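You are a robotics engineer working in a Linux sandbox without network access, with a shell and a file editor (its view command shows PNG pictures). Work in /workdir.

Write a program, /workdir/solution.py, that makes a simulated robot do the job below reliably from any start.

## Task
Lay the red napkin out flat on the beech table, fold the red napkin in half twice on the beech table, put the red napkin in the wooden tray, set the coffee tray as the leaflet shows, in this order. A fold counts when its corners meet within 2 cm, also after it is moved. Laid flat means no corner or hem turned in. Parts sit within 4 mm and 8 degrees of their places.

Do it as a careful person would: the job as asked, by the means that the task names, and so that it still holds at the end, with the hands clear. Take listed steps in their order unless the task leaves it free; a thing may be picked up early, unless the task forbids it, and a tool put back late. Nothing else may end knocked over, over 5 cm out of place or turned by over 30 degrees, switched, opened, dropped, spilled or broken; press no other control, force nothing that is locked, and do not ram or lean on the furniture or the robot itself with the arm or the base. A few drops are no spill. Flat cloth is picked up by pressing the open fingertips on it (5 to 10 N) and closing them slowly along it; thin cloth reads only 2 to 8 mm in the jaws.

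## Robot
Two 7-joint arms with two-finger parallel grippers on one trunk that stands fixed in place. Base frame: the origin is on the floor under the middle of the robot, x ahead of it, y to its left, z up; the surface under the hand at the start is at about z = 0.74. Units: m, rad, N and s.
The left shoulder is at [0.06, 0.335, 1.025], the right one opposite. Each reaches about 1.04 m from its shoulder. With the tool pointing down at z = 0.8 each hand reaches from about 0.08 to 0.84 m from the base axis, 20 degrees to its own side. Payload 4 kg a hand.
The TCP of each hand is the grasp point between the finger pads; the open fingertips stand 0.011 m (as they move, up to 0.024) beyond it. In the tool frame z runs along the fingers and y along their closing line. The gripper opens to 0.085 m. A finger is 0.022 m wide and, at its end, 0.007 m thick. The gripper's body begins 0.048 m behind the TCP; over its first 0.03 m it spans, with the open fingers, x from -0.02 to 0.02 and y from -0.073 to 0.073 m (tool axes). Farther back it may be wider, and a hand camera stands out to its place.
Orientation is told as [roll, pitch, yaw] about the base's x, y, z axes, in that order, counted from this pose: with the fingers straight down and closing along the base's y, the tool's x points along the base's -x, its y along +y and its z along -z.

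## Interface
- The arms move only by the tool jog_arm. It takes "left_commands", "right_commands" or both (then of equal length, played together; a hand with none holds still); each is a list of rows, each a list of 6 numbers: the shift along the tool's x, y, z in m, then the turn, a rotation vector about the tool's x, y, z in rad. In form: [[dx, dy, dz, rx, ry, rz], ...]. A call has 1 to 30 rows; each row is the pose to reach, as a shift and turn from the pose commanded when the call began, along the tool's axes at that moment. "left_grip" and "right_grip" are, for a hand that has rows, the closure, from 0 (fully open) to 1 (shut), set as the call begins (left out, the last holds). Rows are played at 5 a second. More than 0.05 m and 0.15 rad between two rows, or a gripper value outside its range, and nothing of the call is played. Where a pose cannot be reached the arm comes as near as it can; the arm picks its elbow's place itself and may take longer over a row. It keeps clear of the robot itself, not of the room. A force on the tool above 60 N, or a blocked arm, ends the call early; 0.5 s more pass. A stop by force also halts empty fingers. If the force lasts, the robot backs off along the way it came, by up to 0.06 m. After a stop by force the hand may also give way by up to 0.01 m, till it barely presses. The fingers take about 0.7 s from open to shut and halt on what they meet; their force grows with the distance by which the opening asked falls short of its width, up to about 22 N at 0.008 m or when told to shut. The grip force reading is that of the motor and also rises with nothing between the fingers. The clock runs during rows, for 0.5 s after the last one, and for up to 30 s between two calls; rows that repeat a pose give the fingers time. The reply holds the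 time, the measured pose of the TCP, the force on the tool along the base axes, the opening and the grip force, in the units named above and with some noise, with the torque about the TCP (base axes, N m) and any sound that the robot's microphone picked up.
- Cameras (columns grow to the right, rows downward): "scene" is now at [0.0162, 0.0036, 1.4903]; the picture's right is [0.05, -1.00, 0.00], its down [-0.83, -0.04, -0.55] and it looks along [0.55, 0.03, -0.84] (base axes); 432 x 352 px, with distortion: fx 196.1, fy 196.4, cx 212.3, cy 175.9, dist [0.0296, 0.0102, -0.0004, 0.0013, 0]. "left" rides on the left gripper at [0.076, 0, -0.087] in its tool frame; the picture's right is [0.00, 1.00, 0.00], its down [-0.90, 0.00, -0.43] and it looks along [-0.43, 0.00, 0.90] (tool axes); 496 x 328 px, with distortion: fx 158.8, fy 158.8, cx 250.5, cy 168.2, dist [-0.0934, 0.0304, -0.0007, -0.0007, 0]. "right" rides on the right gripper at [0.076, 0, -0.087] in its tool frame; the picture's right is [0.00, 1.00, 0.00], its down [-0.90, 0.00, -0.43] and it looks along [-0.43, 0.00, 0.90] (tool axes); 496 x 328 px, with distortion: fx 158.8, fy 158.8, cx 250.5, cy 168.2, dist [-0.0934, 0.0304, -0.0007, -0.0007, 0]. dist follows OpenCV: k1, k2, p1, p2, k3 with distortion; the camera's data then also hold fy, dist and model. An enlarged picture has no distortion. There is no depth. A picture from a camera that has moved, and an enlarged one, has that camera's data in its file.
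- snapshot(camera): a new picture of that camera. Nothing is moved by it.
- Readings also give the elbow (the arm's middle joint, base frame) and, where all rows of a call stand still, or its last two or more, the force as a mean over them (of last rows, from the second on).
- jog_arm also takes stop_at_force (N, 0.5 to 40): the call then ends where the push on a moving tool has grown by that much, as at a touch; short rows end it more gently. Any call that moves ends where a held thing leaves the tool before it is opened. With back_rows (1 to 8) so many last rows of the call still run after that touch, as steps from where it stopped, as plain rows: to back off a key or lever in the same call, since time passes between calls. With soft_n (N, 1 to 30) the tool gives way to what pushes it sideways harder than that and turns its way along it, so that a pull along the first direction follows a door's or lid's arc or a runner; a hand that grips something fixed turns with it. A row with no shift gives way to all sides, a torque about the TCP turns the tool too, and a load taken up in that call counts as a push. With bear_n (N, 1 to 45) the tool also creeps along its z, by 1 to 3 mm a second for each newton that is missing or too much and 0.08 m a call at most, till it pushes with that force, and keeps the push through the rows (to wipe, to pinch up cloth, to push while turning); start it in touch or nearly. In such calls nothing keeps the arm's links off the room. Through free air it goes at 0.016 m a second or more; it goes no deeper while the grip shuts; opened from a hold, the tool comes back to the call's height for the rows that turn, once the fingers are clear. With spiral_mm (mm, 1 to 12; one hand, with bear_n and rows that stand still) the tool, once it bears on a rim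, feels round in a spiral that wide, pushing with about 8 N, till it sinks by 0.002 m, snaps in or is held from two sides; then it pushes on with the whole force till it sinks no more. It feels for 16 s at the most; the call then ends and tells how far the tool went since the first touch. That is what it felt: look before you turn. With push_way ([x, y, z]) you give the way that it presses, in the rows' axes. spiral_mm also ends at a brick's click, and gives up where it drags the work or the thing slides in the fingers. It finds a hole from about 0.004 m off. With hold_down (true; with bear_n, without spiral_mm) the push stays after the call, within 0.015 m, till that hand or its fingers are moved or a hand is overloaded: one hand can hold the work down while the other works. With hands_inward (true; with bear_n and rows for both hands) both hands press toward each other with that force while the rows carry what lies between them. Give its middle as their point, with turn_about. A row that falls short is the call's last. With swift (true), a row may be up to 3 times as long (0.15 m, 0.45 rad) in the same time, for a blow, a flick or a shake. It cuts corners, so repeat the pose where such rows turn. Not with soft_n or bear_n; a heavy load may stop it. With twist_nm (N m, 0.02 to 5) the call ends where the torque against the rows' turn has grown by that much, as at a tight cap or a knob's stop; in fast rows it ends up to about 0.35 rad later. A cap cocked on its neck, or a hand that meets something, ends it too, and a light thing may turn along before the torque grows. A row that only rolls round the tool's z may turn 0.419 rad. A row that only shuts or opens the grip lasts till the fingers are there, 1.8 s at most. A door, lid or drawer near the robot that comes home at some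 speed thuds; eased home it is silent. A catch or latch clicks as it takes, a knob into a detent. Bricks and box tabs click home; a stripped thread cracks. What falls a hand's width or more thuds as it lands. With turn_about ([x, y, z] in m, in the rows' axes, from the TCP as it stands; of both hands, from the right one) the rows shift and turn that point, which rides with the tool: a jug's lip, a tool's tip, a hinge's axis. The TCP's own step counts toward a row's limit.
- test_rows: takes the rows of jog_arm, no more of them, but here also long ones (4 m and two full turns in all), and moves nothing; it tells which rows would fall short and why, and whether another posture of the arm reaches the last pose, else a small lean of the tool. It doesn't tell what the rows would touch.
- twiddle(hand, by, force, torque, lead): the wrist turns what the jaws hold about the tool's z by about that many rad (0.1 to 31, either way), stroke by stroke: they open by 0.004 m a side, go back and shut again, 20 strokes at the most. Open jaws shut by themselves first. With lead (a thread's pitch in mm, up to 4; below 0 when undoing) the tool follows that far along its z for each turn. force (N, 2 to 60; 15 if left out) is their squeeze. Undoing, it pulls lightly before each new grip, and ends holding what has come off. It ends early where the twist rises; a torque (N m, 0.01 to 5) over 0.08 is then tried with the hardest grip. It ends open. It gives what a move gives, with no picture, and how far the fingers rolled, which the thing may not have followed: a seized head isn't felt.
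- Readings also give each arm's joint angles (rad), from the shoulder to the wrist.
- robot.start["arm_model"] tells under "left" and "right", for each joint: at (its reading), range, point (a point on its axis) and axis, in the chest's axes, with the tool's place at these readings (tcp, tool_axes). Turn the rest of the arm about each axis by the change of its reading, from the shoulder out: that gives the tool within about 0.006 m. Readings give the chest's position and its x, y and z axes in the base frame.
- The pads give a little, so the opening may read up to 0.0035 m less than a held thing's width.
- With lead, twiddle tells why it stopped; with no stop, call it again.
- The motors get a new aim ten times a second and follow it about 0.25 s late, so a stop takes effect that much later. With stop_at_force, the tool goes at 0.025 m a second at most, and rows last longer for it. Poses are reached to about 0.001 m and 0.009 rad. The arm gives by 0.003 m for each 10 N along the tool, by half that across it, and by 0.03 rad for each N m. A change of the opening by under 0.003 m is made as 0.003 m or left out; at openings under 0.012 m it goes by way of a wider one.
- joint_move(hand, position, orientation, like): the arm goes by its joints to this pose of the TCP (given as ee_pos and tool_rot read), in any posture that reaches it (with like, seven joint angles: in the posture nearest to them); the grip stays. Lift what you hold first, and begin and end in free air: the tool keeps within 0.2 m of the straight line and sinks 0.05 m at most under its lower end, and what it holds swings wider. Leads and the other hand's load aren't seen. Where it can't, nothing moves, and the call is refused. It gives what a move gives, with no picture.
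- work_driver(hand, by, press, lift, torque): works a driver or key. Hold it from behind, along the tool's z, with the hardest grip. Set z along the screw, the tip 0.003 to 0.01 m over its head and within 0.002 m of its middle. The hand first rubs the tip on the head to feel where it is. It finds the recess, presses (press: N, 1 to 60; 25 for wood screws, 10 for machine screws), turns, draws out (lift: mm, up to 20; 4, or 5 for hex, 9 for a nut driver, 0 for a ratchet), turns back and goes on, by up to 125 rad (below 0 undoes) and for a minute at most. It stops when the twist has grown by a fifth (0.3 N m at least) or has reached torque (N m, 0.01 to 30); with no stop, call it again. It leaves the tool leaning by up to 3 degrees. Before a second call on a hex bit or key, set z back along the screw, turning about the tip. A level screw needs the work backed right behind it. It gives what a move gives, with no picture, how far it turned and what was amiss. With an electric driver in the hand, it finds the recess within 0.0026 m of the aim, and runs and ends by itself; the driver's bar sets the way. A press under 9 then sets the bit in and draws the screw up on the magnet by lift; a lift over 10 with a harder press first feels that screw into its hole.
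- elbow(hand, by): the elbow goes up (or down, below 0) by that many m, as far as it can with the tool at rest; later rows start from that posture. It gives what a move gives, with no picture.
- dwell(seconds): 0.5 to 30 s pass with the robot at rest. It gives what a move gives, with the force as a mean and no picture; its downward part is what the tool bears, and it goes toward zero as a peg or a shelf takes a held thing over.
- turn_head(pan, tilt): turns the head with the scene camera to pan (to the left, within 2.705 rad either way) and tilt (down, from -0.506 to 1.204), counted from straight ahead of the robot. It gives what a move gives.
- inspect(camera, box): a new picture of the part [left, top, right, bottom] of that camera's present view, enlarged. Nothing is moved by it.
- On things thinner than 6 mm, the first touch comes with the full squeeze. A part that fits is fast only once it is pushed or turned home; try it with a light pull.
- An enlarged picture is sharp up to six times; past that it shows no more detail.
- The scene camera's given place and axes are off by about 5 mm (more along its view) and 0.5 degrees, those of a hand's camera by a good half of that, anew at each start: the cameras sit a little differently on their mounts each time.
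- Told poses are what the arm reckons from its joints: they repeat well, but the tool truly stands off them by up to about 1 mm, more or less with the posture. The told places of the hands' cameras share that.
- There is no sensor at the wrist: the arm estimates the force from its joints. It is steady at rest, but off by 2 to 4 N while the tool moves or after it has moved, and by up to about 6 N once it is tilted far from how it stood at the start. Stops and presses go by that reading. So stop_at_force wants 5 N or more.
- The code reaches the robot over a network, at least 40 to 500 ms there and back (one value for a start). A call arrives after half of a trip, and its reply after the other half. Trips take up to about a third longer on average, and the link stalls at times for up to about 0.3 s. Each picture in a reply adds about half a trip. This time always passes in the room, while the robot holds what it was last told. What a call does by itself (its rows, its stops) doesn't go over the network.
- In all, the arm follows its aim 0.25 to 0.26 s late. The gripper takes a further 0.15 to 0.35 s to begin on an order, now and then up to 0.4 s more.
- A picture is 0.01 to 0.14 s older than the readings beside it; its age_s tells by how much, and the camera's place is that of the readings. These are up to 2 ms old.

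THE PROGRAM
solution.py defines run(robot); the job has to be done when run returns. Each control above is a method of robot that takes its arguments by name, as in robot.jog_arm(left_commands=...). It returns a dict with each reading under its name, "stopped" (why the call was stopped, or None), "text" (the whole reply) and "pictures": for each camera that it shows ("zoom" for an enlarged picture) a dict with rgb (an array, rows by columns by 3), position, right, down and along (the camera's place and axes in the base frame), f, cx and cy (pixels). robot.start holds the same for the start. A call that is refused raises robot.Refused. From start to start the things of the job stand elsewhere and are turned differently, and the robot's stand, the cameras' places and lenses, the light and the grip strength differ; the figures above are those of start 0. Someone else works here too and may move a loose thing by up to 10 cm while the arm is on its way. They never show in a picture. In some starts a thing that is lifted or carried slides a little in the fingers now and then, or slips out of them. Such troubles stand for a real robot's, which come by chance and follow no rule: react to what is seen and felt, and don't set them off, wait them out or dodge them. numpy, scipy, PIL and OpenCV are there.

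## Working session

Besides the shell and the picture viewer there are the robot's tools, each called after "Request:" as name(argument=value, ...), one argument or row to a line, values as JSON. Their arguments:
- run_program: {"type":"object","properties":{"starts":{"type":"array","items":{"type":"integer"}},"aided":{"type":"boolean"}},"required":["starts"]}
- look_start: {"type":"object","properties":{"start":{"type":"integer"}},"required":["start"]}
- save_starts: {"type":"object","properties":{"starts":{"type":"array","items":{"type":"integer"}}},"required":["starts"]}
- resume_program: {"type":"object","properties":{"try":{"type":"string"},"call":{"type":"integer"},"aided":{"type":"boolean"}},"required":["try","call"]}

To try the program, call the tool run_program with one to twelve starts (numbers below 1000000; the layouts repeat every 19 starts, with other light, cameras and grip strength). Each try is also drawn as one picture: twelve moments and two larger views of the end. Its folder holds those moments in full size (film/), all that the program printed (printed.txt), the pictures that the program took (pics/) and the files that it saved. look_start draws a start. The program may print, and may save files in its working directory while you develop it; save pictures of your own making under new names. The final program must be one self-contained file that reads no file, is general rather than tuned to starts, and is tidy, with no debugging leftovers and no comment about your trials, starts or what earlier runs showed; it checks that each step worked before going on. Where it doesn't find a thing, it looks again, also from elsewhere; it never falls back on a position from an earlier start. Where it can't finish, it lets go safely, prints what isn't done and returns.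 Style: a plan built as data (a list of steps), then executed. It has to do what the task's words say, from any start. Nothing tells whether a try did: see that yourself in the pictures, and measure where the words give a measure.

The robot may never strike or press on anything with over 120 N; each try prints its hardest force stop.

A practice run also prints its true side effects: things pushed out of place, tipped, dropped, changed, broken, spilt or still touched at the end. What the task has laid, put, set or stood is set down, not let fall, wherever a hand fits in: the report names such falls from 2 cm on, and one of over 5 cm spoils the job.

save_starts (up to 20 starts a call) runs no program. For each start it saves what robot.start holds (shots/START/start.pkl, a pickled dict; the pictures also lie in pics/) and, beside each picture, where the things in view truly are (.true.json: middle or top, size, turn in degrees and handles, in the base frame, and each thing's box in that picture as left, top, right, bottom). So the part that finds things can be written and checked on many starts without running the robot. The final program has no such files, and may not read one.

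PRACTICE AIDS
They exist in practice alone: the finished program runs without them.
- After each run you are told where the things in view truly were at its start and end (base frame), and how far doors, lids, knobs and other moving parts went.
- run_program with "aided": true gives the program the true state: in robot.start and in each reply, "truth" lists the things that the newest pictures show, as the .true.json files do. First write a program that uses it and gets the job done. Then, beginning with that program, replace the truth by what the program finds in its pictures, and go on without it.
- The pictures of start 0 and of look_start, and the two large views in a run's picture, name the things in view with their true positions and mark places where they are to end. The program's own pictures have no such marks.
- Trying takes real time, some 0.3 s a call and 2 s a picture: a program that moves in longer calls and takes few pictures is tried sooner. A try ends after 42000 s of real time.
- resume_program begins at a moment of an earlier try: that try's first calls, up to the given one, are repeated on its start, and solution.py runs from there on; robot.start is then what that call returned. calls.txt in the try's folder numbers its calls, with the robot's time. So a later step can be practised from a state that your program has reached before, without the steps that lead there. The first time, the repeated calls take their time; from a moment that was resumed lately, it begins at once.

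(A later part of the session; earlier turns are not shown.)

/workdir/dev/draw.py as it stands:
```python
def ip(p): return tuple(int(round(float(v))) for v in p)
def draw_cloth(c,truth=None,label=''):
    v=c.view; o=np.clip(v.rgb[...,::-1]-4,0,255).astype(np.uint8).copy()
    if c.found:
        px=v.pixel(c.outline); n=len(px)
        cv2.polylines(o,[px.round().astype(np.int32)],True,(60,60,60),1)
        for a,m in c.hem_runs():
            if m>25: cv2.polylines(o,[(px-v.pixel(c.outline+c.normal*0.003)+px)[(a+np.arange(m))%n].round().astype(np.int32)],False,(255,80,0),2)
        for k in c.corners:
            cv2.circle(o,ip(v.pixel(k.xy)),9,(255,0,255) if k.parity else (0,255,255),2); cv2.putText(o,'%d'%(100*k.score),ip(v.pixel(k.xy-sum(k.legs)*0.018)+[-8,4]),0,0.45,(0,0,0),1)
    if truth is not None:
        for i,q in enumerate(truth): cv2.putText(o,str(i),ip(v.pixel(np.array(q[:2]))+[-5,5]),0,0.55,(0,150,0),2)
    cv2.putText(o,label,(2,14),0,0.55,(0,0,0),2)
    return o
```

```bash
cd /workdir; ls; wc -l src/*.py; cat dev/mk.sh; cat src/90_plan.py
```

```text
__pycache__
dev
old
pics
runs
shots
solution.py
src
src_v1
start0
   348 src/10_core.py
   127 src/20_room.py
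   198 src/30_clothvis.py
   114 src/35_job.py
   159 src/40_handling.py
   277 src/42_flatten.py
   173 src/45_fold.py
   237 src/50_partvis.py
   373 src/55_coffee.py
    64 src/90_plan.py
  2070 total
#!/bin/bash
# mk.sh experiment.py
cd /workdir; cat src/[1-8]*.py dev/wrap.py dev/wrapc.py dev/draw.py "$1" > solution.py; python3 -m py_compile solution.py && python3 -m pyflakes solution.py 2>/dev/null | grep -v redefinition | head


# ---------------------------------------------------------------- the plan

FRESH_STARTS = 5         # how often the napkin is laid flat anew after a fold has come out wrong

# For each step: what it is to do, the function that does and checks it, its arguments, and the step to go back to.
Step = collections.namedtuple("Step", "aim action arguments go_back_to", defaults=((), None))
LAY_FLAT = Step("lay the napkin out flat", flatten)
RETURN_TRAY = Step("slide the wooden tray back to its place", return_wooden_tray)
PLAN = [
    Step("find the things on the table", survey),
    Step("make room for the napkin", make_room),
    LAY_FLAT,
    Step("fold the napkin in half", fold_once, go_back_to=LAY_FLAT),
    Step("fold the napkin in half again", fold_again, go_back_to=LAY_FLAT),
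    Step("put the napkin in the wooden tray", put_away, go_back_to=LAY_FLAT),
    RETURN_TRAY,
    Step("find the rings on the coffee tray", gauge_camera),
    Step("stand the saucer on its ring", set_part, ["saucer"]),
    Step("stand the cup on the saucer, handle to the right", set_part, ["cup"]),
    Step("stand the tumbler on its ring", set_part, ["tumbler"]),
    Step("stand the sweet dish on its ring", set_part, ["dish"]),
    Step("put the lid on the dish", set_part, ["lid"]),
    Step("stand the bottle on its ring, label to the front", set_part, ["bottle"]),
    Step("take the hands clear", Job.park),
]


def let_go_safely(job):
    """Lower whatever a hand still holds till it rests, open that hand, and take both hands clear."""
    rig = job.rig
    for hand in holding(job, HANDS):
        if rig.reply[hand + "_grasp_force"] > 5:
            rig.move({hand: shifted(rig.aim[hand], TABLE_Z + 0.03 - rig.aim[hand][2])}, speed=0.025, stop_at_force=6)
            rig.stay([hand], gap=rig.gap(hand) + 0.02)
    job.park()


def work_through(job, plan):
    """Do the steps in turn. Returns those that are not done."""
    index, fresh_starts = 0, 0
    while index < len(plan):
        step = plan[index]
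        try:
            step.action(job, *step.arguments)
            print(f"{job.rig.reply['time']:.0f} s, done: {step.aim}")
            index += 1
        except (StepFailed, job.rig.robot.Refused) as trouble:
            print(f"{job.rig.reply['time']:.0f} s, could not {step.aim}: {trouble}")
            let_go_safely(job)
            if step.go_back_to is None or fresh_starts == FRESH_STARTS:
                break
            index, fresh_starts = plan.index(step.go_back_to), fresh_starts + 1
    return plan[index:]


def run(robot):
    job = Job(robot)
    not_done = work_through(job, PLAN)
    if RETURN_TRAY in not_done[1:] and job.tray_shift.any() and not work_through(job, [RETURN_TRAY, PLAN[-1]]):
        not_done.remove(RETURN_TRAY)
    if not_done:
        print("Not done: " + "; ".join(step.aim for step in not_done))
```

```bash
cd /workdir; cat dev/wrap.py; echo -------; cat dev/wrapc.py; echo -------; cat dev/n1.py; echo ------; cat dev/ec.py
```

```text
# ================================================================ development harness
import time as _time, pickle as _pickle, traceback as _tb
_LOG=open('log.txt','a')
def log(*a): print(' '.join(map(str,a)).replace(', ',',').replace('-0.0,','0,').replace('0.0,','0,').replace('[0.','[.').replace(',0.',',.').replace('-0.','-.'),file=_LOG,flush=True)
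def r3(v,n=3): return np.round(np.asarray(v,float),n).tolist()
TRUTH={}
class Spy:
    def __init__(s,robot):
        s.r=robot; s.Refused=robot.Refused; s.n=0; s.start=robot.start; s.note(s.start)
        if 'left_ee_pos' not in s.start: s.start=s.dwell(seconds=0.5)
    def note(s,o):
        for t in (o.get('truth') or []): TRUTH[t['name']]=t
    def __getattr__(s,name):
        f=getattr(s.r,name)
        def call(**k):
            t=_time.time(); o=f(**k); s.n+=1; s.note(o)
            if name in('snapshot','inspect'): log('#%d'%s.n,name,k.get('camera')); return o
            hs=[h for h in HANDS if h+'_commands' in k or k.get('hand')==h]
            opts={a:b for a,b in k.items() if not a.endswith('commands') and a not in('like',)}
            log('#%d'%s.n,name[:4],len(k.get(hs[0]+'_commands',[])) if hs else '',{a:(round(b,2) if isinstance(b,float) else b) for a,b in opts.items()},'t',o.get('time'),o.get('stopped') or '',
                *['%s %s %s F%s gap %s q%s'%(h[0].upper(),r3(o[h+'_ee_pos']),r3(o[h+'_tool_rot'],2),r3(o[h+'_contact_force'],0),o[h+'_finger_gap'],r3(o[h+'_joint angles'],1)) for h in hs if h+'_ee_pos' in o])
            ex=[l for l in o['text'].split('\n') if l and not l.startswith(('left_','right_','time','chest','head','left joints','right joints'))]
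            if ex: log('    ',ex)
            return o
        return call
def ip(p): return tuple(int(round(float(v))) for v in p)
_PIC=[0]; _LAST={}; LIMIT=[1e9]
class TimeUp(Exception): pass
def save_cloth(c,tag,pinches=()):
    n=TRUTH.get('red napkin'); o=draw_cloth(c,n and n['own_corners'],'%s %s'%(tag,n['lies_open'] if n else ''))
    for h,p in pinches:
        col=(0,255,0) if h=='left' else (255,255,0); a=unit(p.ridge); b=unit(p.ridge+np.pi/2)*p.opening/2
        for sg in(1,-1): cv2.line(o,ip(c.view.pixel(p.spot+sg*b-0.011*a)),ip(c.view.pixel(p.spot+sg*b+0.011*a)),col,3)
    cv2.imwrite('top_%s.png'%tag,o)
def apart():
    C=np.array(TRUTH['red napkin']['own_corners']); return sorted(int(1000*length(a[:2]-b[:2])) for a,b in itertools.combinations(C,2))
def truth(tag):
    n=TRUTH.get('red napkin')
    if n: log('TRUE',tag,n['lies_open'],n['top_z'],n['own_corners'],apart())
def _describe(job,c,word):
    log(word,_LAST['tag'],'call',job.rig.robot.n,'t',job.rig.reply['time'],'area %.3f hem %.2f'%(c.area/NAPKIN**2,c.hem.mean()),'sides',r3(c.sides()),'bulge %.3f'%c.bulge(),'blunt',(1000*c.blunted()).round().astype(int).tolist(),'corners',[(r3(k.xy),round(k.score,2),k.parity) for k in c.corners])
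    truth(_LAST['tag']); save_cloth(c,_LAST['tag'])
_look=look_at_napkin
def look_at_napkin(job):
    c=_look(job); _PIC[0]+=1; _LAST['tag']='%02d'%_PIC[0]
    _describe(job,c,'LOOK')
    if job.rig.reply['time']>LIMIT[0] or job.misses>7: raise TimeUp()
    return c
_approach=approach
def approach(job,cloth,pinches):
    log('TAKE',{h:(('corner' if getattr(p,'corner',None) else 'hem' if getattr(p,'hems',None) else 'fold'),r3(p.spot),round(np.degrees(p.ridge)),round(p.opening,3)) for h,p in pinches.items()})
    save_cloth(cloth,_LAST['tag'],pinches.items()); before={h:p.spot.copy() for h,p in pinches.items()}
    o=_approach(job,cloth,pinches); log('NEAR',o,{h:r3(1000*(p.spot-before[h]),1) for h,p in pinches.items()}); return o
_shift_to=Cloth.shift_to
def shift_to(self,other,xy):
    o=_shift_to(self,other,xy); log('  like %.2f'%o[1]); return o
Cloth.shift_to=shift_to
_plan=plan_spread
def _say(s,t): log('PLAN n',len(s.holds),'by_hem',s.by_hem,'way',s.way,'turn %.2f span %.3f widest %.3f cost %.2f cpu %.1f'%(s.turn,s.span,s.widest,s.cost,_time.process_time()-t),'OVER'*s.turn_over); return s
def plan_spread(job,cloth,last_hem,one_handed):
    t=_time.process_time(); return _say(_plan(job,cloth,last_hem,one_handed),t)
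_over=plan_turning_over
def plan_turning_over(job,cloth):
    t=_time.process_time(); return _say(_over(job,cloth),t)
_into=look_into_tray
def look_into_tray(job):
    c=_into(job); _PIC[0]+=1; _LAST['tag']='%02d'%_PIC[0]
    if c.found: _describe(job,c,'INTO')
    return c
_shortfall=shortfall
def shortfall(a,b):
    o=_shortfall(a,b); log('SHORT',r3(1000*o,1)); return o
_home=draw_page_home
def draw_page_home(job,*a):
    _home(job,*a); truth('page')
-------

# ---- coffee logging
FULL={'saucer':'coffee saucer','cup':'guest cup','tumbler':'small water tumbler','dish':'brass sweet dish','lid':'domed dish lid','bottle':'lemon cologne bottle'}
def true_foot(k):
    t=TRUTH.get(FULL[k])
    if not t: return None
    y=np.radians(t['yaw']); return np.r_[t['centre'][:2]-0.010*unit(y)*(k=="cup"),t['foot_top_z'][0]],y,t['tilt']
def vs_truth(p):
    t=true_foot(p.name); o='%s sc%.2f tilt%.0f'%(p.name,p.score,np.degrees(p.tilt))
    if t is None: return o+' at %s turn %.0f'%(r3(p.foot,4),np.degrees(p.turn))
    return o+' err%s turn%+.0f Ttilt%s'%(r3(1000*(p.foot-t[0]),1),np.degrees(wrap(p.turn-t[1])),t[2])
def true_tray():
    t=TRUTH.get('copper coffee tray'); return t and Box(t['centre'][:2],np.radians(t['yaw']),(0.25,0.15))
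_QUIET=[0]
def _wrap(name,after):
    f=globals()[name]
    def g(*a,**k):
        o=f(*a,**k); after(o,*a); return o
    globals()[name]=g
_fitted=Part.fitted
def fitted(self,views,reach,free=2):
    o=_fitted(self,views,reach,free)
    if reach!=0.002: log('  fit',len(views),free,vs_truth(o))
    return o
Part.fitted=fitted
_marks=Part.with_marks_found
def marks(self,views):
    o=_marks(self,views); log('  marks %.2f'%getattr(self,'mark_score',-1),vs_truth(o)); return o
Part.with_marks_found=marks
_wrap('look_over',lambda o,job,xy: log('OVER',r3(xy),[vs_truth(p) for p in o.values()]))
_wrap('look_closely',lambda o,job,r: log('CLOSE',r.name,o and vs_truth(o),o and 'goal off %s'%r3(1000*(o.foot-place_of(job,r.name).foot),1)))
_wrap('choose_grip',lambda o,job,p,g: log('GRIP',p.name,'yaw',round(np.degrees(o[0].yaw)),'pitch',r3(o[0].pitch),'twist',r3(o[1])))
_wrap('pick_up',lambda o,job,p,g: log('PICK',p.name,o,job.rig.gap('right')))
def _tray(job):
    b=job.room.things['coffee tray']; t=true_tray(); return t and (r3(1000*(b.centre-t.centre),1),round(np.degrees(b.yaw-t.yaw),1))
_wrap('gauge_camera',lambda o,job: log('GAUGE',r3(1000*job.rig.camera_error['right'],1),_tray(job)))
_wrap('track_coffee_tray',lambda o,job: log('TRACK',o,_tray(job)))
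_wrap('ring_in',lambda o,P,xy,r,reach: log('  ring',r,None if o is None else r3(1000*(o-xy),1)))
def _sight(o,job,name):
    p=job.parts[name]; log('SIGHT',name,o,_tray(job)); 
    if IN_HAND:
        v=close_view(job,p); log('  inhand expected',vs_truth(p),'score there %.2f'%p.shape.match(p.foot[None],p.axes[None],[v])[0]); p.fitted([v],0.003,5)
_wrap('sight_place',_sight)
IN_HAND=True
def verdict():
    t=true_tray()
    for k in FULL:
        f=true_foot(k)
        if f and t:
            ring=RINGS[SEATS.get(k,(k,))[0]][0]
            print(k,r3(1000*(t.local(f[0][:2])-ring),1),f[0][2],round(np.degrees(wrap(f[1]-t.yaw))),f[2],end='; ')
-------
def run(robot):
    job=Job(Spy(robot)); log('START',_time.time()); LIMIT[0]=420
    try:
        survey(job); log('ROOM',job.room.front,job.room.left,{n:(r3(b.centre),round(np.degrees(b.yaw))) for n,b in job.room.things.items()},{c:r3(1000*e,1) for c,e in job.rig.camera_error.items()})
        make_room(job); log('SIDES',job.room.free_sides())
        for rnd in range(5):
            try:
                flatten(job); log('STEP flat'); print('flat',int(job.rig.reply['time']),TRUTH.get('red napkin',{}).get('lies_open'),end='; ')
                LIMIT[0]=max(LIMIT[0],job.rig.reply['time']+130)
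                fold_once(job); log('STEP fold1'); print('fold1',apart()[:2],end='; ')
                fold_again(job); log('STEP fold2'); print('fold2',apart()[-1],end='; ')
                put_away(job); log('STEP tray'); print('tray',apart()[-1],end='; ')
                return_wooden_tray(job); look_into_tray(job); print('end',apart()[-1],int(job.rig.reply['time'])); break
            except StepFailed as e:
                log('FAILED',e); print(e,apart(),end='; '); LIMIT[0]=420
    except TimeUp: print('time up')
    except StepFailed as e: print(e)
    except Exception: log(_tb.format_exc()); print(_tb.format_exc()[-300:])
    log('END',_time.time())
------
SPREADS=5
def run(robot):
    job=Job(Spy(robot))
    try:
        survey(job); job.park_left_hand(); gauge_camera(job)
        for name in ("saucer","cup","tumbler","dish","lid","bottle"):
            log('=====',name); set_part(job,name)
    except StepFailed as e: print(e); log(e)
    except Exception: log(_tb.format_exc()); print(_tb.format_exc()[-300:])
    stand_over(job,job.room.things['coffee tray'].centre,0.98); job.rig.snapshot('right'); verdict()
```

```bash
cd /workdir; cat src/10_core.py src/20_room.py
```

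```text
"""Flatten, fold and put away the napkin, then set the coffee tray as its leaflet shows."""
import collections
import copy
import itertools
import re

import cv2
import numpy as np
from scipy import ndimage
from scipy.optimize import least_squares
from scipy.spatial.transform import Rotation

HANDS = ("left", "right")
SIDE = {"left": 1.0, "right": -1.0}
TABLE_Z = 0.74
FULL_GAP = 0.085
WRIST_BACK = 0.31        # from the TCP to the wrist's bend
WRIST_NEAREST = 0.262    # the elbow folds no further than this wrist-to-shoulder distance
WRIST_FARTHEST = 0.69
POSTURE = [-0.3, 0.58, -0.8, 1.45, 0.45, 1.35, 1.9]         # the joints of either arm over the table
POSTURE_PLAY = [1.3, 0.58, 1.25, 1.5, 1.5, 1.3, np.inf]
FINGERS_DOWN = np.diag([-1.0, 1.0, -1.0])
# An open finger's end and its inner edge as the hand's camera sees them: from, to, and the way off the finger.
FINGER_EDGES = [((0.011, 0.0437, 0.008), (0.011, 0.0477, 0.008), (0, 0, 1)),
                ((-0.011, 0.0427, -0.014), (-0.011, 0.0427, 0.004), (0, -1, 0))]


class StepFailed(Exception):
    """A step that could not be brought off."""


# ---------------------------------------------------------------- geometry

def unit(angle):
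    return np.array([np.cos(angle), np.sin(angle)])


def heading(v):
    return float(np.arctan2(v[1], v[0]))


def length(v):
    return np.linalg.norm(v, axis=-1)


def direction(v):
    return np.asarray(v, float) / length(v)


def turned(v, angle):
    c, s = np.cos(angle), np.sin(angle)
    return np.asarray(v, float) @ np.array([[c, s], [-s, c]])


def wrap(angle, period=2 * np.pi):
    return (angle + period / 2) % period - period / 2


def at_height(xy, z):
    xy = np.asarray(xy, float)
    return np.concatenate([xy, np.broadcast_to(z, xy.shape[:-1])[..., None]], axis=-1)


def pose(xy, z, yaw, pitch=0.0, roll=0.0):
    """A tool pose. The yaw is not wrapped: it also tells which way the wrist is wound."""
    return np.array([xy[0], xy[1], z, roll, pitch, yaw], float)


def axes_of(tool):
    """The tool's x, y and z axes, as a matrix's columns."""
    (cr, cp, cy), (sr, sp, sy) = np.cos(tool[3:]).tolist(), np.sin(tool[3:]).tolist()
    return np.array([[-cy * cp, cy * sp * sr - sy * cr, -cy * sp * cr - sy * sr],
                     [-sy * cp, sy * sp * sr + cy * cr, cy * sr - sy * sp * cr],
                     [sp, cp * sr, -cp * cr]])


def pose_from(position, axes, near_yaw):
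    angles = Rotation.from_matrix(axes @ FINGERS_DOWN).as_euler("xyz")
    return np.array([*position, *angles[:2], near_yaw + wrap(angles[2] - near_yaw)])


def shifted(tool, dz=0.0, xy=(0.0, 0.0)):
    return tool + np.array([xy[0], xy[1], dz, 0, 0, 0])


def fingertip(gap):
    """How far the fingertips stand beyond the TCP at this opening."""
    return float(np.interp(gap, [0, 0.03, 0.05, 0.07, FULL_GAP], [0.0245, 0.0235, 0.0215, 0.0165, 0.011]))


def wrist_of(tool):
    return tool[:3] - WRIST_BACK * axes_of(tool)[:, 2]


def wrist_reach(hand, tool):
    """Distance from the shoulder to the wrist."""
    return float(length(wrist_of(tool) - [0.06, 0.335 * SIDE[hand], 1.025]))


def middle_yaw(hand, xy):
    """The tool's yaw that leaves the last joint most room, with the wrist over this place."""
    bearing = np.arctan2(SIDE[hand] * xy[1] - 0.335, xy[0] - 0.06)
    return SIDE[hand] * (2.75 + max(1.1 * bearing, -0.9))


def yaw_allowed(hand, tool):
    """Whether the last joint stays clear of its ends."""
    return abs(tool[5] - middle_yaw(hand, wrist_of(tool))) < 2.45 + 0.5 * abs(tool[3])


def beyond_reach(hand, tool):
    reach = wrist_reach(hand, tool)
    return max(WRIST_NEAREST - reach, reach - WRIST_FARTHEST, 0.0)


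def leaned_into_reach(hand, tool):
    """The pose, pitched about the jaws' closing line as little as the arm's reach asks for."""
    if not beyond_reach(hand, tool):
        return tool.copy()
    options = [tool + np.array([0, 0, 0, 0, lean, 0]) for lean in sorted(np.linspace(-0.3, 0.3, 21), key=abs)]
    return min(options, key=lambda option: beyond_reach(hand, option))


def lattice(moves, reach):
    """All sums of the moves, each taken from -reach to reach times."""
    counts = np.indices([2 * reach + 1] * len(moves)).reshape(len(moves), -1).T - reach
    return counts @ moves


# ---------------------------------------------------------------- pictures

class Picture:
    """A camera picture and its projection."""

    def __init__(self, data):
        self.rgb = data["rgb"]
        self.position = np.array(data["position"], float)
        self.axes = np.array([data["right"], data["down"], data["along"]], float)
        self.focal = np.array([data["f"], data.get("fy", data["f"])], float)
        self.centre = np.array([data["cx"], data["cy"]], float)
        self.dist = data.get("dist")

    def corrected(self, error):
        """The picture with its camera shifted and turned by this much, along the camera's own axes."""
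        picture = copy.copy(self)
        picture.position = self.position + error[:3] @ self.axes
        picture.axes = Rotation.from_rotvec(error[3:]).as_matrix().T @ self.axes
        return picture

    def project(self, points):
        local = (np.asarray(points, float) - self.position) @ self.axes.T
        depth = np.maximum(local[..., 2], 1e-3)
        x, y = local[..., 0] / depth, local[..., 1] / depth
        if self.dist is not None:
            k1, k2, p1, p2, k3 = self.dist
            r = x * x + y * y
            gain = 1 + r * (k1 + r * (k2 + r * k3))
            x, y = (x * gain + 2 * p1 * x * y + p2 * (r + 2 * x * x),
                    y * gain + p1 * (r + 2 * y * y) + 2 * p2 * x * y)
        return np.stack([x, y], axis=-1) * self.focal + self.centre

    def holds(self, pixels):
        rows, columns = self.rgb.shape[:2]
        return np.all((pixels >= 0) & (pixels <= [columns - 1, rows - 1]), axis=-1)


def sample(image, pixels):
    """The image, interpolated at an array of (column, row) places."""
    flat = np.asarray(pixels, np.float32).reshape(-1, 2)
    grid = np.concatenate([flat, np.zeros((-len(flat) % 1024, 2), np.float32)]).reshape(-1, 1024, 2)
    values = cv2.remap(image, grid, None, cv2.INTER_LINEAR, borderMode=cv2.BORDER_REPLICATE)
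    return values.reshape(-1, *image.shape[2:])[:len(flat)].reshape(np.shape(pixels)[:-1] + image.shape[2:])


class TopView:
    """A picture redrawn as a map of a level plane: x runs up it and y to its left."""

    def __init__(self, picture, low, high, step=0.001, z=TABLE_Z + 0.002):
        self.high, self.step = np.array(high, float), step
        rows, columns = np.round((self.high - low) / step).astype(int)
        self.xy = self.place(np.stack(np.meshgrid(np.arange(columns), np.arange(rows)), axis=-1))
        pixels = picture.project(at_height(self.xy, z))
        self.seen = picture.holds(pixels)
        self.rgb = cv2.GaussianBlur(sample(picture.rgb, pixels).astype(np.float32), (0, 0), 0.7) + 4
        self.red = np.log(self.rgb[..., 0] / self.rgb[..., 1])
        self.yellow = np.log(self.rgb[..., 1] / self.rgb[..., 2])

    def place(self, pixels):
        return self.high - np.asarray(pixels, float)[..., ::-1] * self.step

    def pixel(self, xy):
        return ((self.high - xy) / self.step)[..., ::-1]

    def at(self, image, xy):
        return sample(image.astype(np.float32), self.pixel(xy))


def correlation(a, b):
    a, b = np.ravel(a) - np.mean(a), np.ravel(b) - np.mean(b)
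    return float(a @ b / (length(a) * length(b) + 1e-9))


# ---------------------------------------------------------------- the robot

class Rig:
    """The arms and cameras, worked by absolute poses in the base frame."""

    def __init__(self, robot):
        self.robot = robot
        self.reply = robot.start
        self.aim = {hand: pose((0, 0), 0, 0) for hand in HANDS}
        self.resync()
        self.lens = {}
        self.camera_error = {name: np.zeros(6) for name in (*HANDS, "scene")}

    def resync(self):
        for hand in HANDS:
            angles = self.reply[hand + "_joint angles"]
            bearing = np.arctan2(SIDE[hand] * self.reply[hand + "_ee_pos"][1] - 0.335,
                                 self.reply[hand + "_ee_pos"][0] - 0.06)
            self.aim[hand][5] = SIDE[hand] * (2.9 + 1.1 * bearing - angles[6])
            self.aim[hand] = self.measured(hand)

    def measured(self, hand):
        tool = np.array(list(self.reply[hand + "_ee_pos"]) + list(self.reply[hand + "_tool_rot"]), float)
        tool[5] = self.aim[hand][5] + wrap(tool[5] - self.aim[hand][5])
        return tool

    def gap(self, hand):
        return self.reply[hand + "_finger_gap"]

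    def force(self, hand):
        return np.array(self.reply[hand + "_contact_force"])

    def move(self, paths, gaps=None, speed=0.22, spin=0.7, rest=0, go_on=False, **options):
        """Lead each hand through its waypoints, in step with the other. Tells whether all rows ran.

        With go_on, the move is carried on if a held thing leaves a hand on the way.
        """
        paths = {hand: np.atleast_2d(path) for hand, path in paths.items()}
        rows = {hand: [self.aim[hand]] for hand in paths}
        for leg in range(len(next(iter(paths.values())))):
            steps = {hand: paths[hand][leg] - rows[hand][-1] for hand in paths}
            seconds = max(max(length(d[:3]) / speed, length(d[3:]) / spin) for d in steps.values())
            count = max(1, int(np.ceil(5 * seconds - 1e-6)))
            for hand in paths:
                rows[hand] += [rows[hand][-1] + steps[hand] * (i + 1) / count for i in range(count)]
        rows = {hand: np.array(r[1:] + r[-1:] * rest) for hand, r in rows.items()}
        if speed > 0.24 or spin > 0.72:
            options["swift"] = True
        while len(next(iter(rows.values()))):
            count = min(self._rows_that_fit(hand, r) for hand, r in rows.items())
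            if not self._play({hand: r[:count] for hand, r in rows.items()}, gaps or {}, options):
                lost = re.search(r"row (\d+).*left the tool", self.reply["stopped"] or "")
                if not (lost and go_on):
                    return False
                left_over = {hand: r[min(int(lost[1]), len(r) - 1):] for hand, r in rows.items()}
                return self.move(left_over, None, speed, spin, go_on=True, **options)
            rows, gaps = {hand: r[count:] for hand, r in rows.items()}, None
        return True

    def _rows_that_fit(self, hand, rows):
        too_far = np.flatnonzero(length(rows[:30, 3:] - self.aim[hand][3:]) > 3.0)
        return too_far[0] if len(too_far) else min(30, len(rows))

    def _play(self, rows, gaps, options):
        call = dict(options)
        for hand, tools in rows.items():
            origin, frame = self.aim[hand][:3], axes_of(self.aim[hand])
            call[hand + "_commands"] = [
                [*map(float, (tool[:3] - origin) @ frame),
                 *map(float, Rotation.from_matrix(frame.T @ axes_of(tool)).as_rotvec())] for tool in tools]
            if hand in gaps:
                call[hand + "_grip"] = float(np.clip(1 - gaps[hand] / FULL_GAP, 0, 1))
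        self.reply = self.robot.jog_arm(**call)
        cut_short = bool(self.reply["stopped"]) or "out of reach" in self.reply["text"]
        for hand, tools in rows.items():
            self.aim[hand] = tools[-1].copy()
            off = self.measured(hand) - self.aim[hand]
            if cut_short or "bear_n" in options or length(off[:3]) > 0.004 or length(off[3:]) > 0.03:
                self.aim[hand] = self.measured(hand)
        return not cut_short

    def dash(self, paths, gaps=None):
        """A quick move of empty hands through free air."""
        return self.move(paths, gaps, speed=0.5, spin=2.0, rest=1, go_on=True)

    def stay(self, hands, gap=None, rows=1, **options):
        """Stand still, to work the fingers or to press."""
        gaps = None if gap is None else dict.fromkeys(hands, gap)
        return self.move({hand: self.aim[hand] for hand in hands}, gaps, rest=rows - 1, **options)

    def wound_up(self, hand):
        """Whether the arm has strayed into a posture that leaves its joints little room."""
        return np.any(np.abs(np.subtract(self.reply[hand + "_joint angles"], POSTURE)) > POSTURE_PLAY)

    def repose(self, hand, tool):
        """Go by the joints to this pose, in the arm's usual posture. Tells whether there was a way."""
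        try:
            self.reply = self.robot.joint_move(hand=hand, position=[float(v) for v in tool[:3]],
                                               orientation=[float(wrap(v)) for v in tool[3:]], like=POSTURE)
        except self.robot.Refused:
            return False
        self.resync()
        return True

    def snapshot(self, camera):
        picture = Picture(self.robot.snapshot(camera=camera)["pictures"][camera]).corrected(self.camera_error[camera])
        self.lens[camera] = picture, self._mount(camera)
        return picture

    def _mount(self, camera):
        tool = self.measured(camera) if camera in HANDS else np.zeros(6)
        return tool[:3], axes_of(tool)

    def enlarge(self, camera, points):
        """An enlarged picture that holds these points."""
        if camera not in self.lens:
            self.snapshot(camera)
        lens, (origin_then, axes_then) = self.lens[camera]
        origin, axes = self._mount(camera)
        pixels = lens.project(origin_then + (points - origin) @ axes @ axes_then.T)
        size = np.array(lens.rgb.shape[1::-1])
        low = np.clip(np.floor(pixels.min(axis=0)) - 2, 0, size - 20)
        high = np.clip(np.ceil(pixels.max(axis=0)) + 2, low + 20, size)
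        reply = self.robot.inspect(camera=camera, box=[int(v) for v in (*low, *high)])
        return Picture(reply["pictures"]["zoom"]).corrected(self.camera_error[camera])

    def gauge_by_fingers(self, hand):
        """Learn how a hand's camera sits on its mount from where it shows the open fingers' edges."""
        picture, tool = self.snapshot(hand), self.measured(hand)
        red = np.log(cv2.GaussianBlur(picture.rgb[..., 0].astype(np.float32), (0, 0), 0.6) + 40)
        edges = [(np.linspace(first, last, 6) * (1, side, 1), 0.0008 * np.array(outward) * (1, side, 1))
                 for first, last, outward in FINGER_EDGES for side in (1, -1)]
        inner, outer = (tool[:3] + np.concatenate([points + sense * outward for points, outward in edges]) @ axes_of(tool).T
                        for sense in (-1, 1))
        error = np.zeros(3)
        for step, reach in ((0.001, 12), (0.00025, 4)):
            errors = error + lattice(np.eye(3) * step, reach)
            dark, light = (sample(red, picture.project(points - (errors @ picture.axes)[:, None]))
                           for points in (inner, outer))
            scores = np.sqrt(np.maximum(light - dark, 0)).mean(axis=1)
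            error = errors[np.argmax(scores)]
        if scores.max() > 0.5 and length(error[:2]) < 0.008:
            self.camera_error[hand][:3] += error

    def level_head(self):
        self.reply = self.robot.turn_head(pan=0.0, tilt=1.0)


# ---------------------------------------------------------------- seeing the table

class Box:
    """A rectangle on the table. Its yaw is the heading of its first side."""

    def __init__(self, centre, yaw, size):
        self.centre, self.yaw, self.size = np.array(centre, float), float(yaw), np.array(size, float)

    def place(self, local):
        return self.centre + turned(local, self.yaw)

    def local(self, xy):
        return turned(xy - self.centre, -self.yaw)

    def corners(self):
        return self.place(self.size / 2 * [(1, 1), (-1, 1), (-1, -1), (1, -1)])

    def outside_by(self, xy):
        return np.max(np.abs(self.local(xy)) - self.size / 2, axis=-1)


def best_box(view, feature, size, yaws, front_only=False):
    """The rectangle of this size in which the feature most exceeds that of its surround, and by how much."""
    reach = int((length(size) / 2 + 0.03) / view.step)
    offsets = -np.moveaxis(np.mgrid[-reach:reach + 1, -reach:reach + 1], 0, -1) * view.step
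    found = []
    for yaw in yaws:
        shape = Box((0, 0), yaw, size)
        outside = shape.outside_by(offsets)
        inner = np.clip(0.5 - outside / view.step, 0, 1) * (1 + 2 * (outside > -0.02))
        outer = np.clip(0.5 + outside / view.step, 0, 1) * (outside < 0.02)
        if front_only:
            outer *= shape.local(offsets)[..., 1] < 0
        kernel = inner / inner.sum() - outer / outer.sum()
        response = cv2.filter2D(feature.astype(np.float32), -1, kernel.astype(np.float32),
                                borderType=cv2.BORDER_CONSTANT)
        _, score, _, pixel = cv2.minMaxLoc(response)
        found.append((score, Box(view.place(pixel), yaw, size)))
    return max(found, key=lambda option: option[0])


def first_fall(places, profile, by):
    """The first of the places at which the profile has dropped by so much within three steps."""
    return float(places[3 + np.argmax(np.append(profile[:-4] - profile[3:-1], np.inf) > by)])


def tones(view, wood):
    """How much redder, yellower and lighter than the bare wood each place is."""
    return [channel - np.median(channel[wood & view.seen])
            for channel in (view.red, view.yellow, np.log(view.rgb[..., 1]))]


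# For each thing: the size and the height of its outline, and its colour as a function of the tones.
OUTLINES = {
    "crockery tray": ((0.27, 0.19), 0.006, lambda red, yellow, light: (-red - 0.2) / 0.15 * (light < 0.3)),
    "wooden tray": ((0.245, 0.245), 0.018,
                    lambda red, yellow, light: (red - 0.3 * np.clip(light, -0.5, 0.5) - 0.04) / 0.2 * (yellow > -0.05)),
    "leaflet": ((0.42, 0.02), 0.005, lambda red, yellow, light: (-yellow - 0.08) / 0.1 * np.clip(light / 0.2, 0, 1)),
    "coffee tray": ((0.25, 0.15), 0.007,
                    lambda red, yellow, light: np.maximum((yellow - 0.03) / 0.2, (light - 0.3) / 0.15)),
}


class Room:
    """Where the table's edges, the three trays and the leaflet are."""

    def __init__(self, picture):
        low, high = (0.1, -0.8), (0.9, 0.72)
        view = TopView(picture, low, high, 0.004, TABLE_Z)
        x, y = view.xy[..., 0], view.xy[..., 1]
        middle = (x > 0.28) & (x < 0.62) & (np.abs(y) < 0.55)
        _, yellow, light = tones(view, middle)
        near, aside = x[:, 0] < 0.33, y[0] > 0.4
        self.front = first_fall(x[near, 0], np.median(light[near][:, np.abs(y[0]) < 0.5], axis=1), 0.22) + 0.006
        tint = np.median(yellow[(x[:, 0] > 0.4) & (x[:, 0] < 0.9)][:, aside], axis=0)
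        self.left = first_fall(y[0, aside][::-1], tint[::-1], 0.12) - 0.004
        self.things = {}
        for name, (_, height, _) in OUTLINES.items():
            view = TopView(picture, low, high, 0.004, TABLE_Z + height)
            if not self._find(name, view, middle, np.radians(np.arange(-134, -45, 2))):
                raise StepFailed(f"the {name} is not to be seen")

    def _find(self, name, view, wood, yaws):
        size, _, colour = OUTLINES[name]
        free = view.seen & self.on_table(view.xy, -0.02) & (self.clearance(view.xy, but=name) > -0.005)
        if name == "leaflet":
            free &= (view.xy[..., 0] > self.front + 0.2) & (np.abs(view.xy[..., 1]) < 0.5)
        elif "leaflet" in self.things:
            free &= view.xy[..., 0] < self.back(view.xy[..., 1])
        feature = np.clip(colour(*tones(view, wood)), 0, 1) * free
        score, box = best_box(view, feature, np.array(size), yaws, front_only=name == "leaflet")
        if score > 0.25:
            self.things[name] = Box(box.place((0, 0.09)), box.yaw, (0.42, 0.2)) if name == "leaflet" else box
        return score > 0.25

    def find_again(self, name, picture):
        """Bring a tray's place up to date from a nearer picture. Tells whether it shows there."""
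        box = self.things[name]
        view = TopView(picture, box.centre - 0.3, box.centre + 0.3, 0.0025, TABLE_Z + OUTLINES[name][1])
        wood = self.on_table(view.xy) & (self.clearance(view.xy) > 0.01)
        return self._find(name, view, wood, box.yaw + np.radians(np.arange(-30, 31, 1.5)))

    def shift(self, offset):
        self.front, self.left = self.front + offset[0], self.left + offset[1]
        for box in self.things.values():
            box.centre += offset

    def on_table(self, xy, margin=0.0):
        return (xy[..., 0] > self.front + margin) & (xy[..., 1] < self.left - margin)

    def clearance(self, xy, but=None):
        """How far these points are from the trays and the leaflet."""
        return np.min([np.ones(np.shape(xy)[:-1])]
                      + [box.outside_by(xy) for name, box in self.things.items() if name != but], axis=0)

    def free_sides(self):
        """The least and the greatest y of the free strip between the trays."""
        return (max(self.things[name].corners()[:, 1].max() for name in ("coffee tray", "crockery tray")),
                self.things["wooden tray"].corners()[:, 1].min())

    def back(self, y):
        """The x of the leaflet's foot line at this y."""
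        leaflet = self.things["leaflet"]
        foot = leaflet.place((0, -0.1))
        return foot[0] + (y - foot[1]) / np.tan(leaflet.yaw)
```

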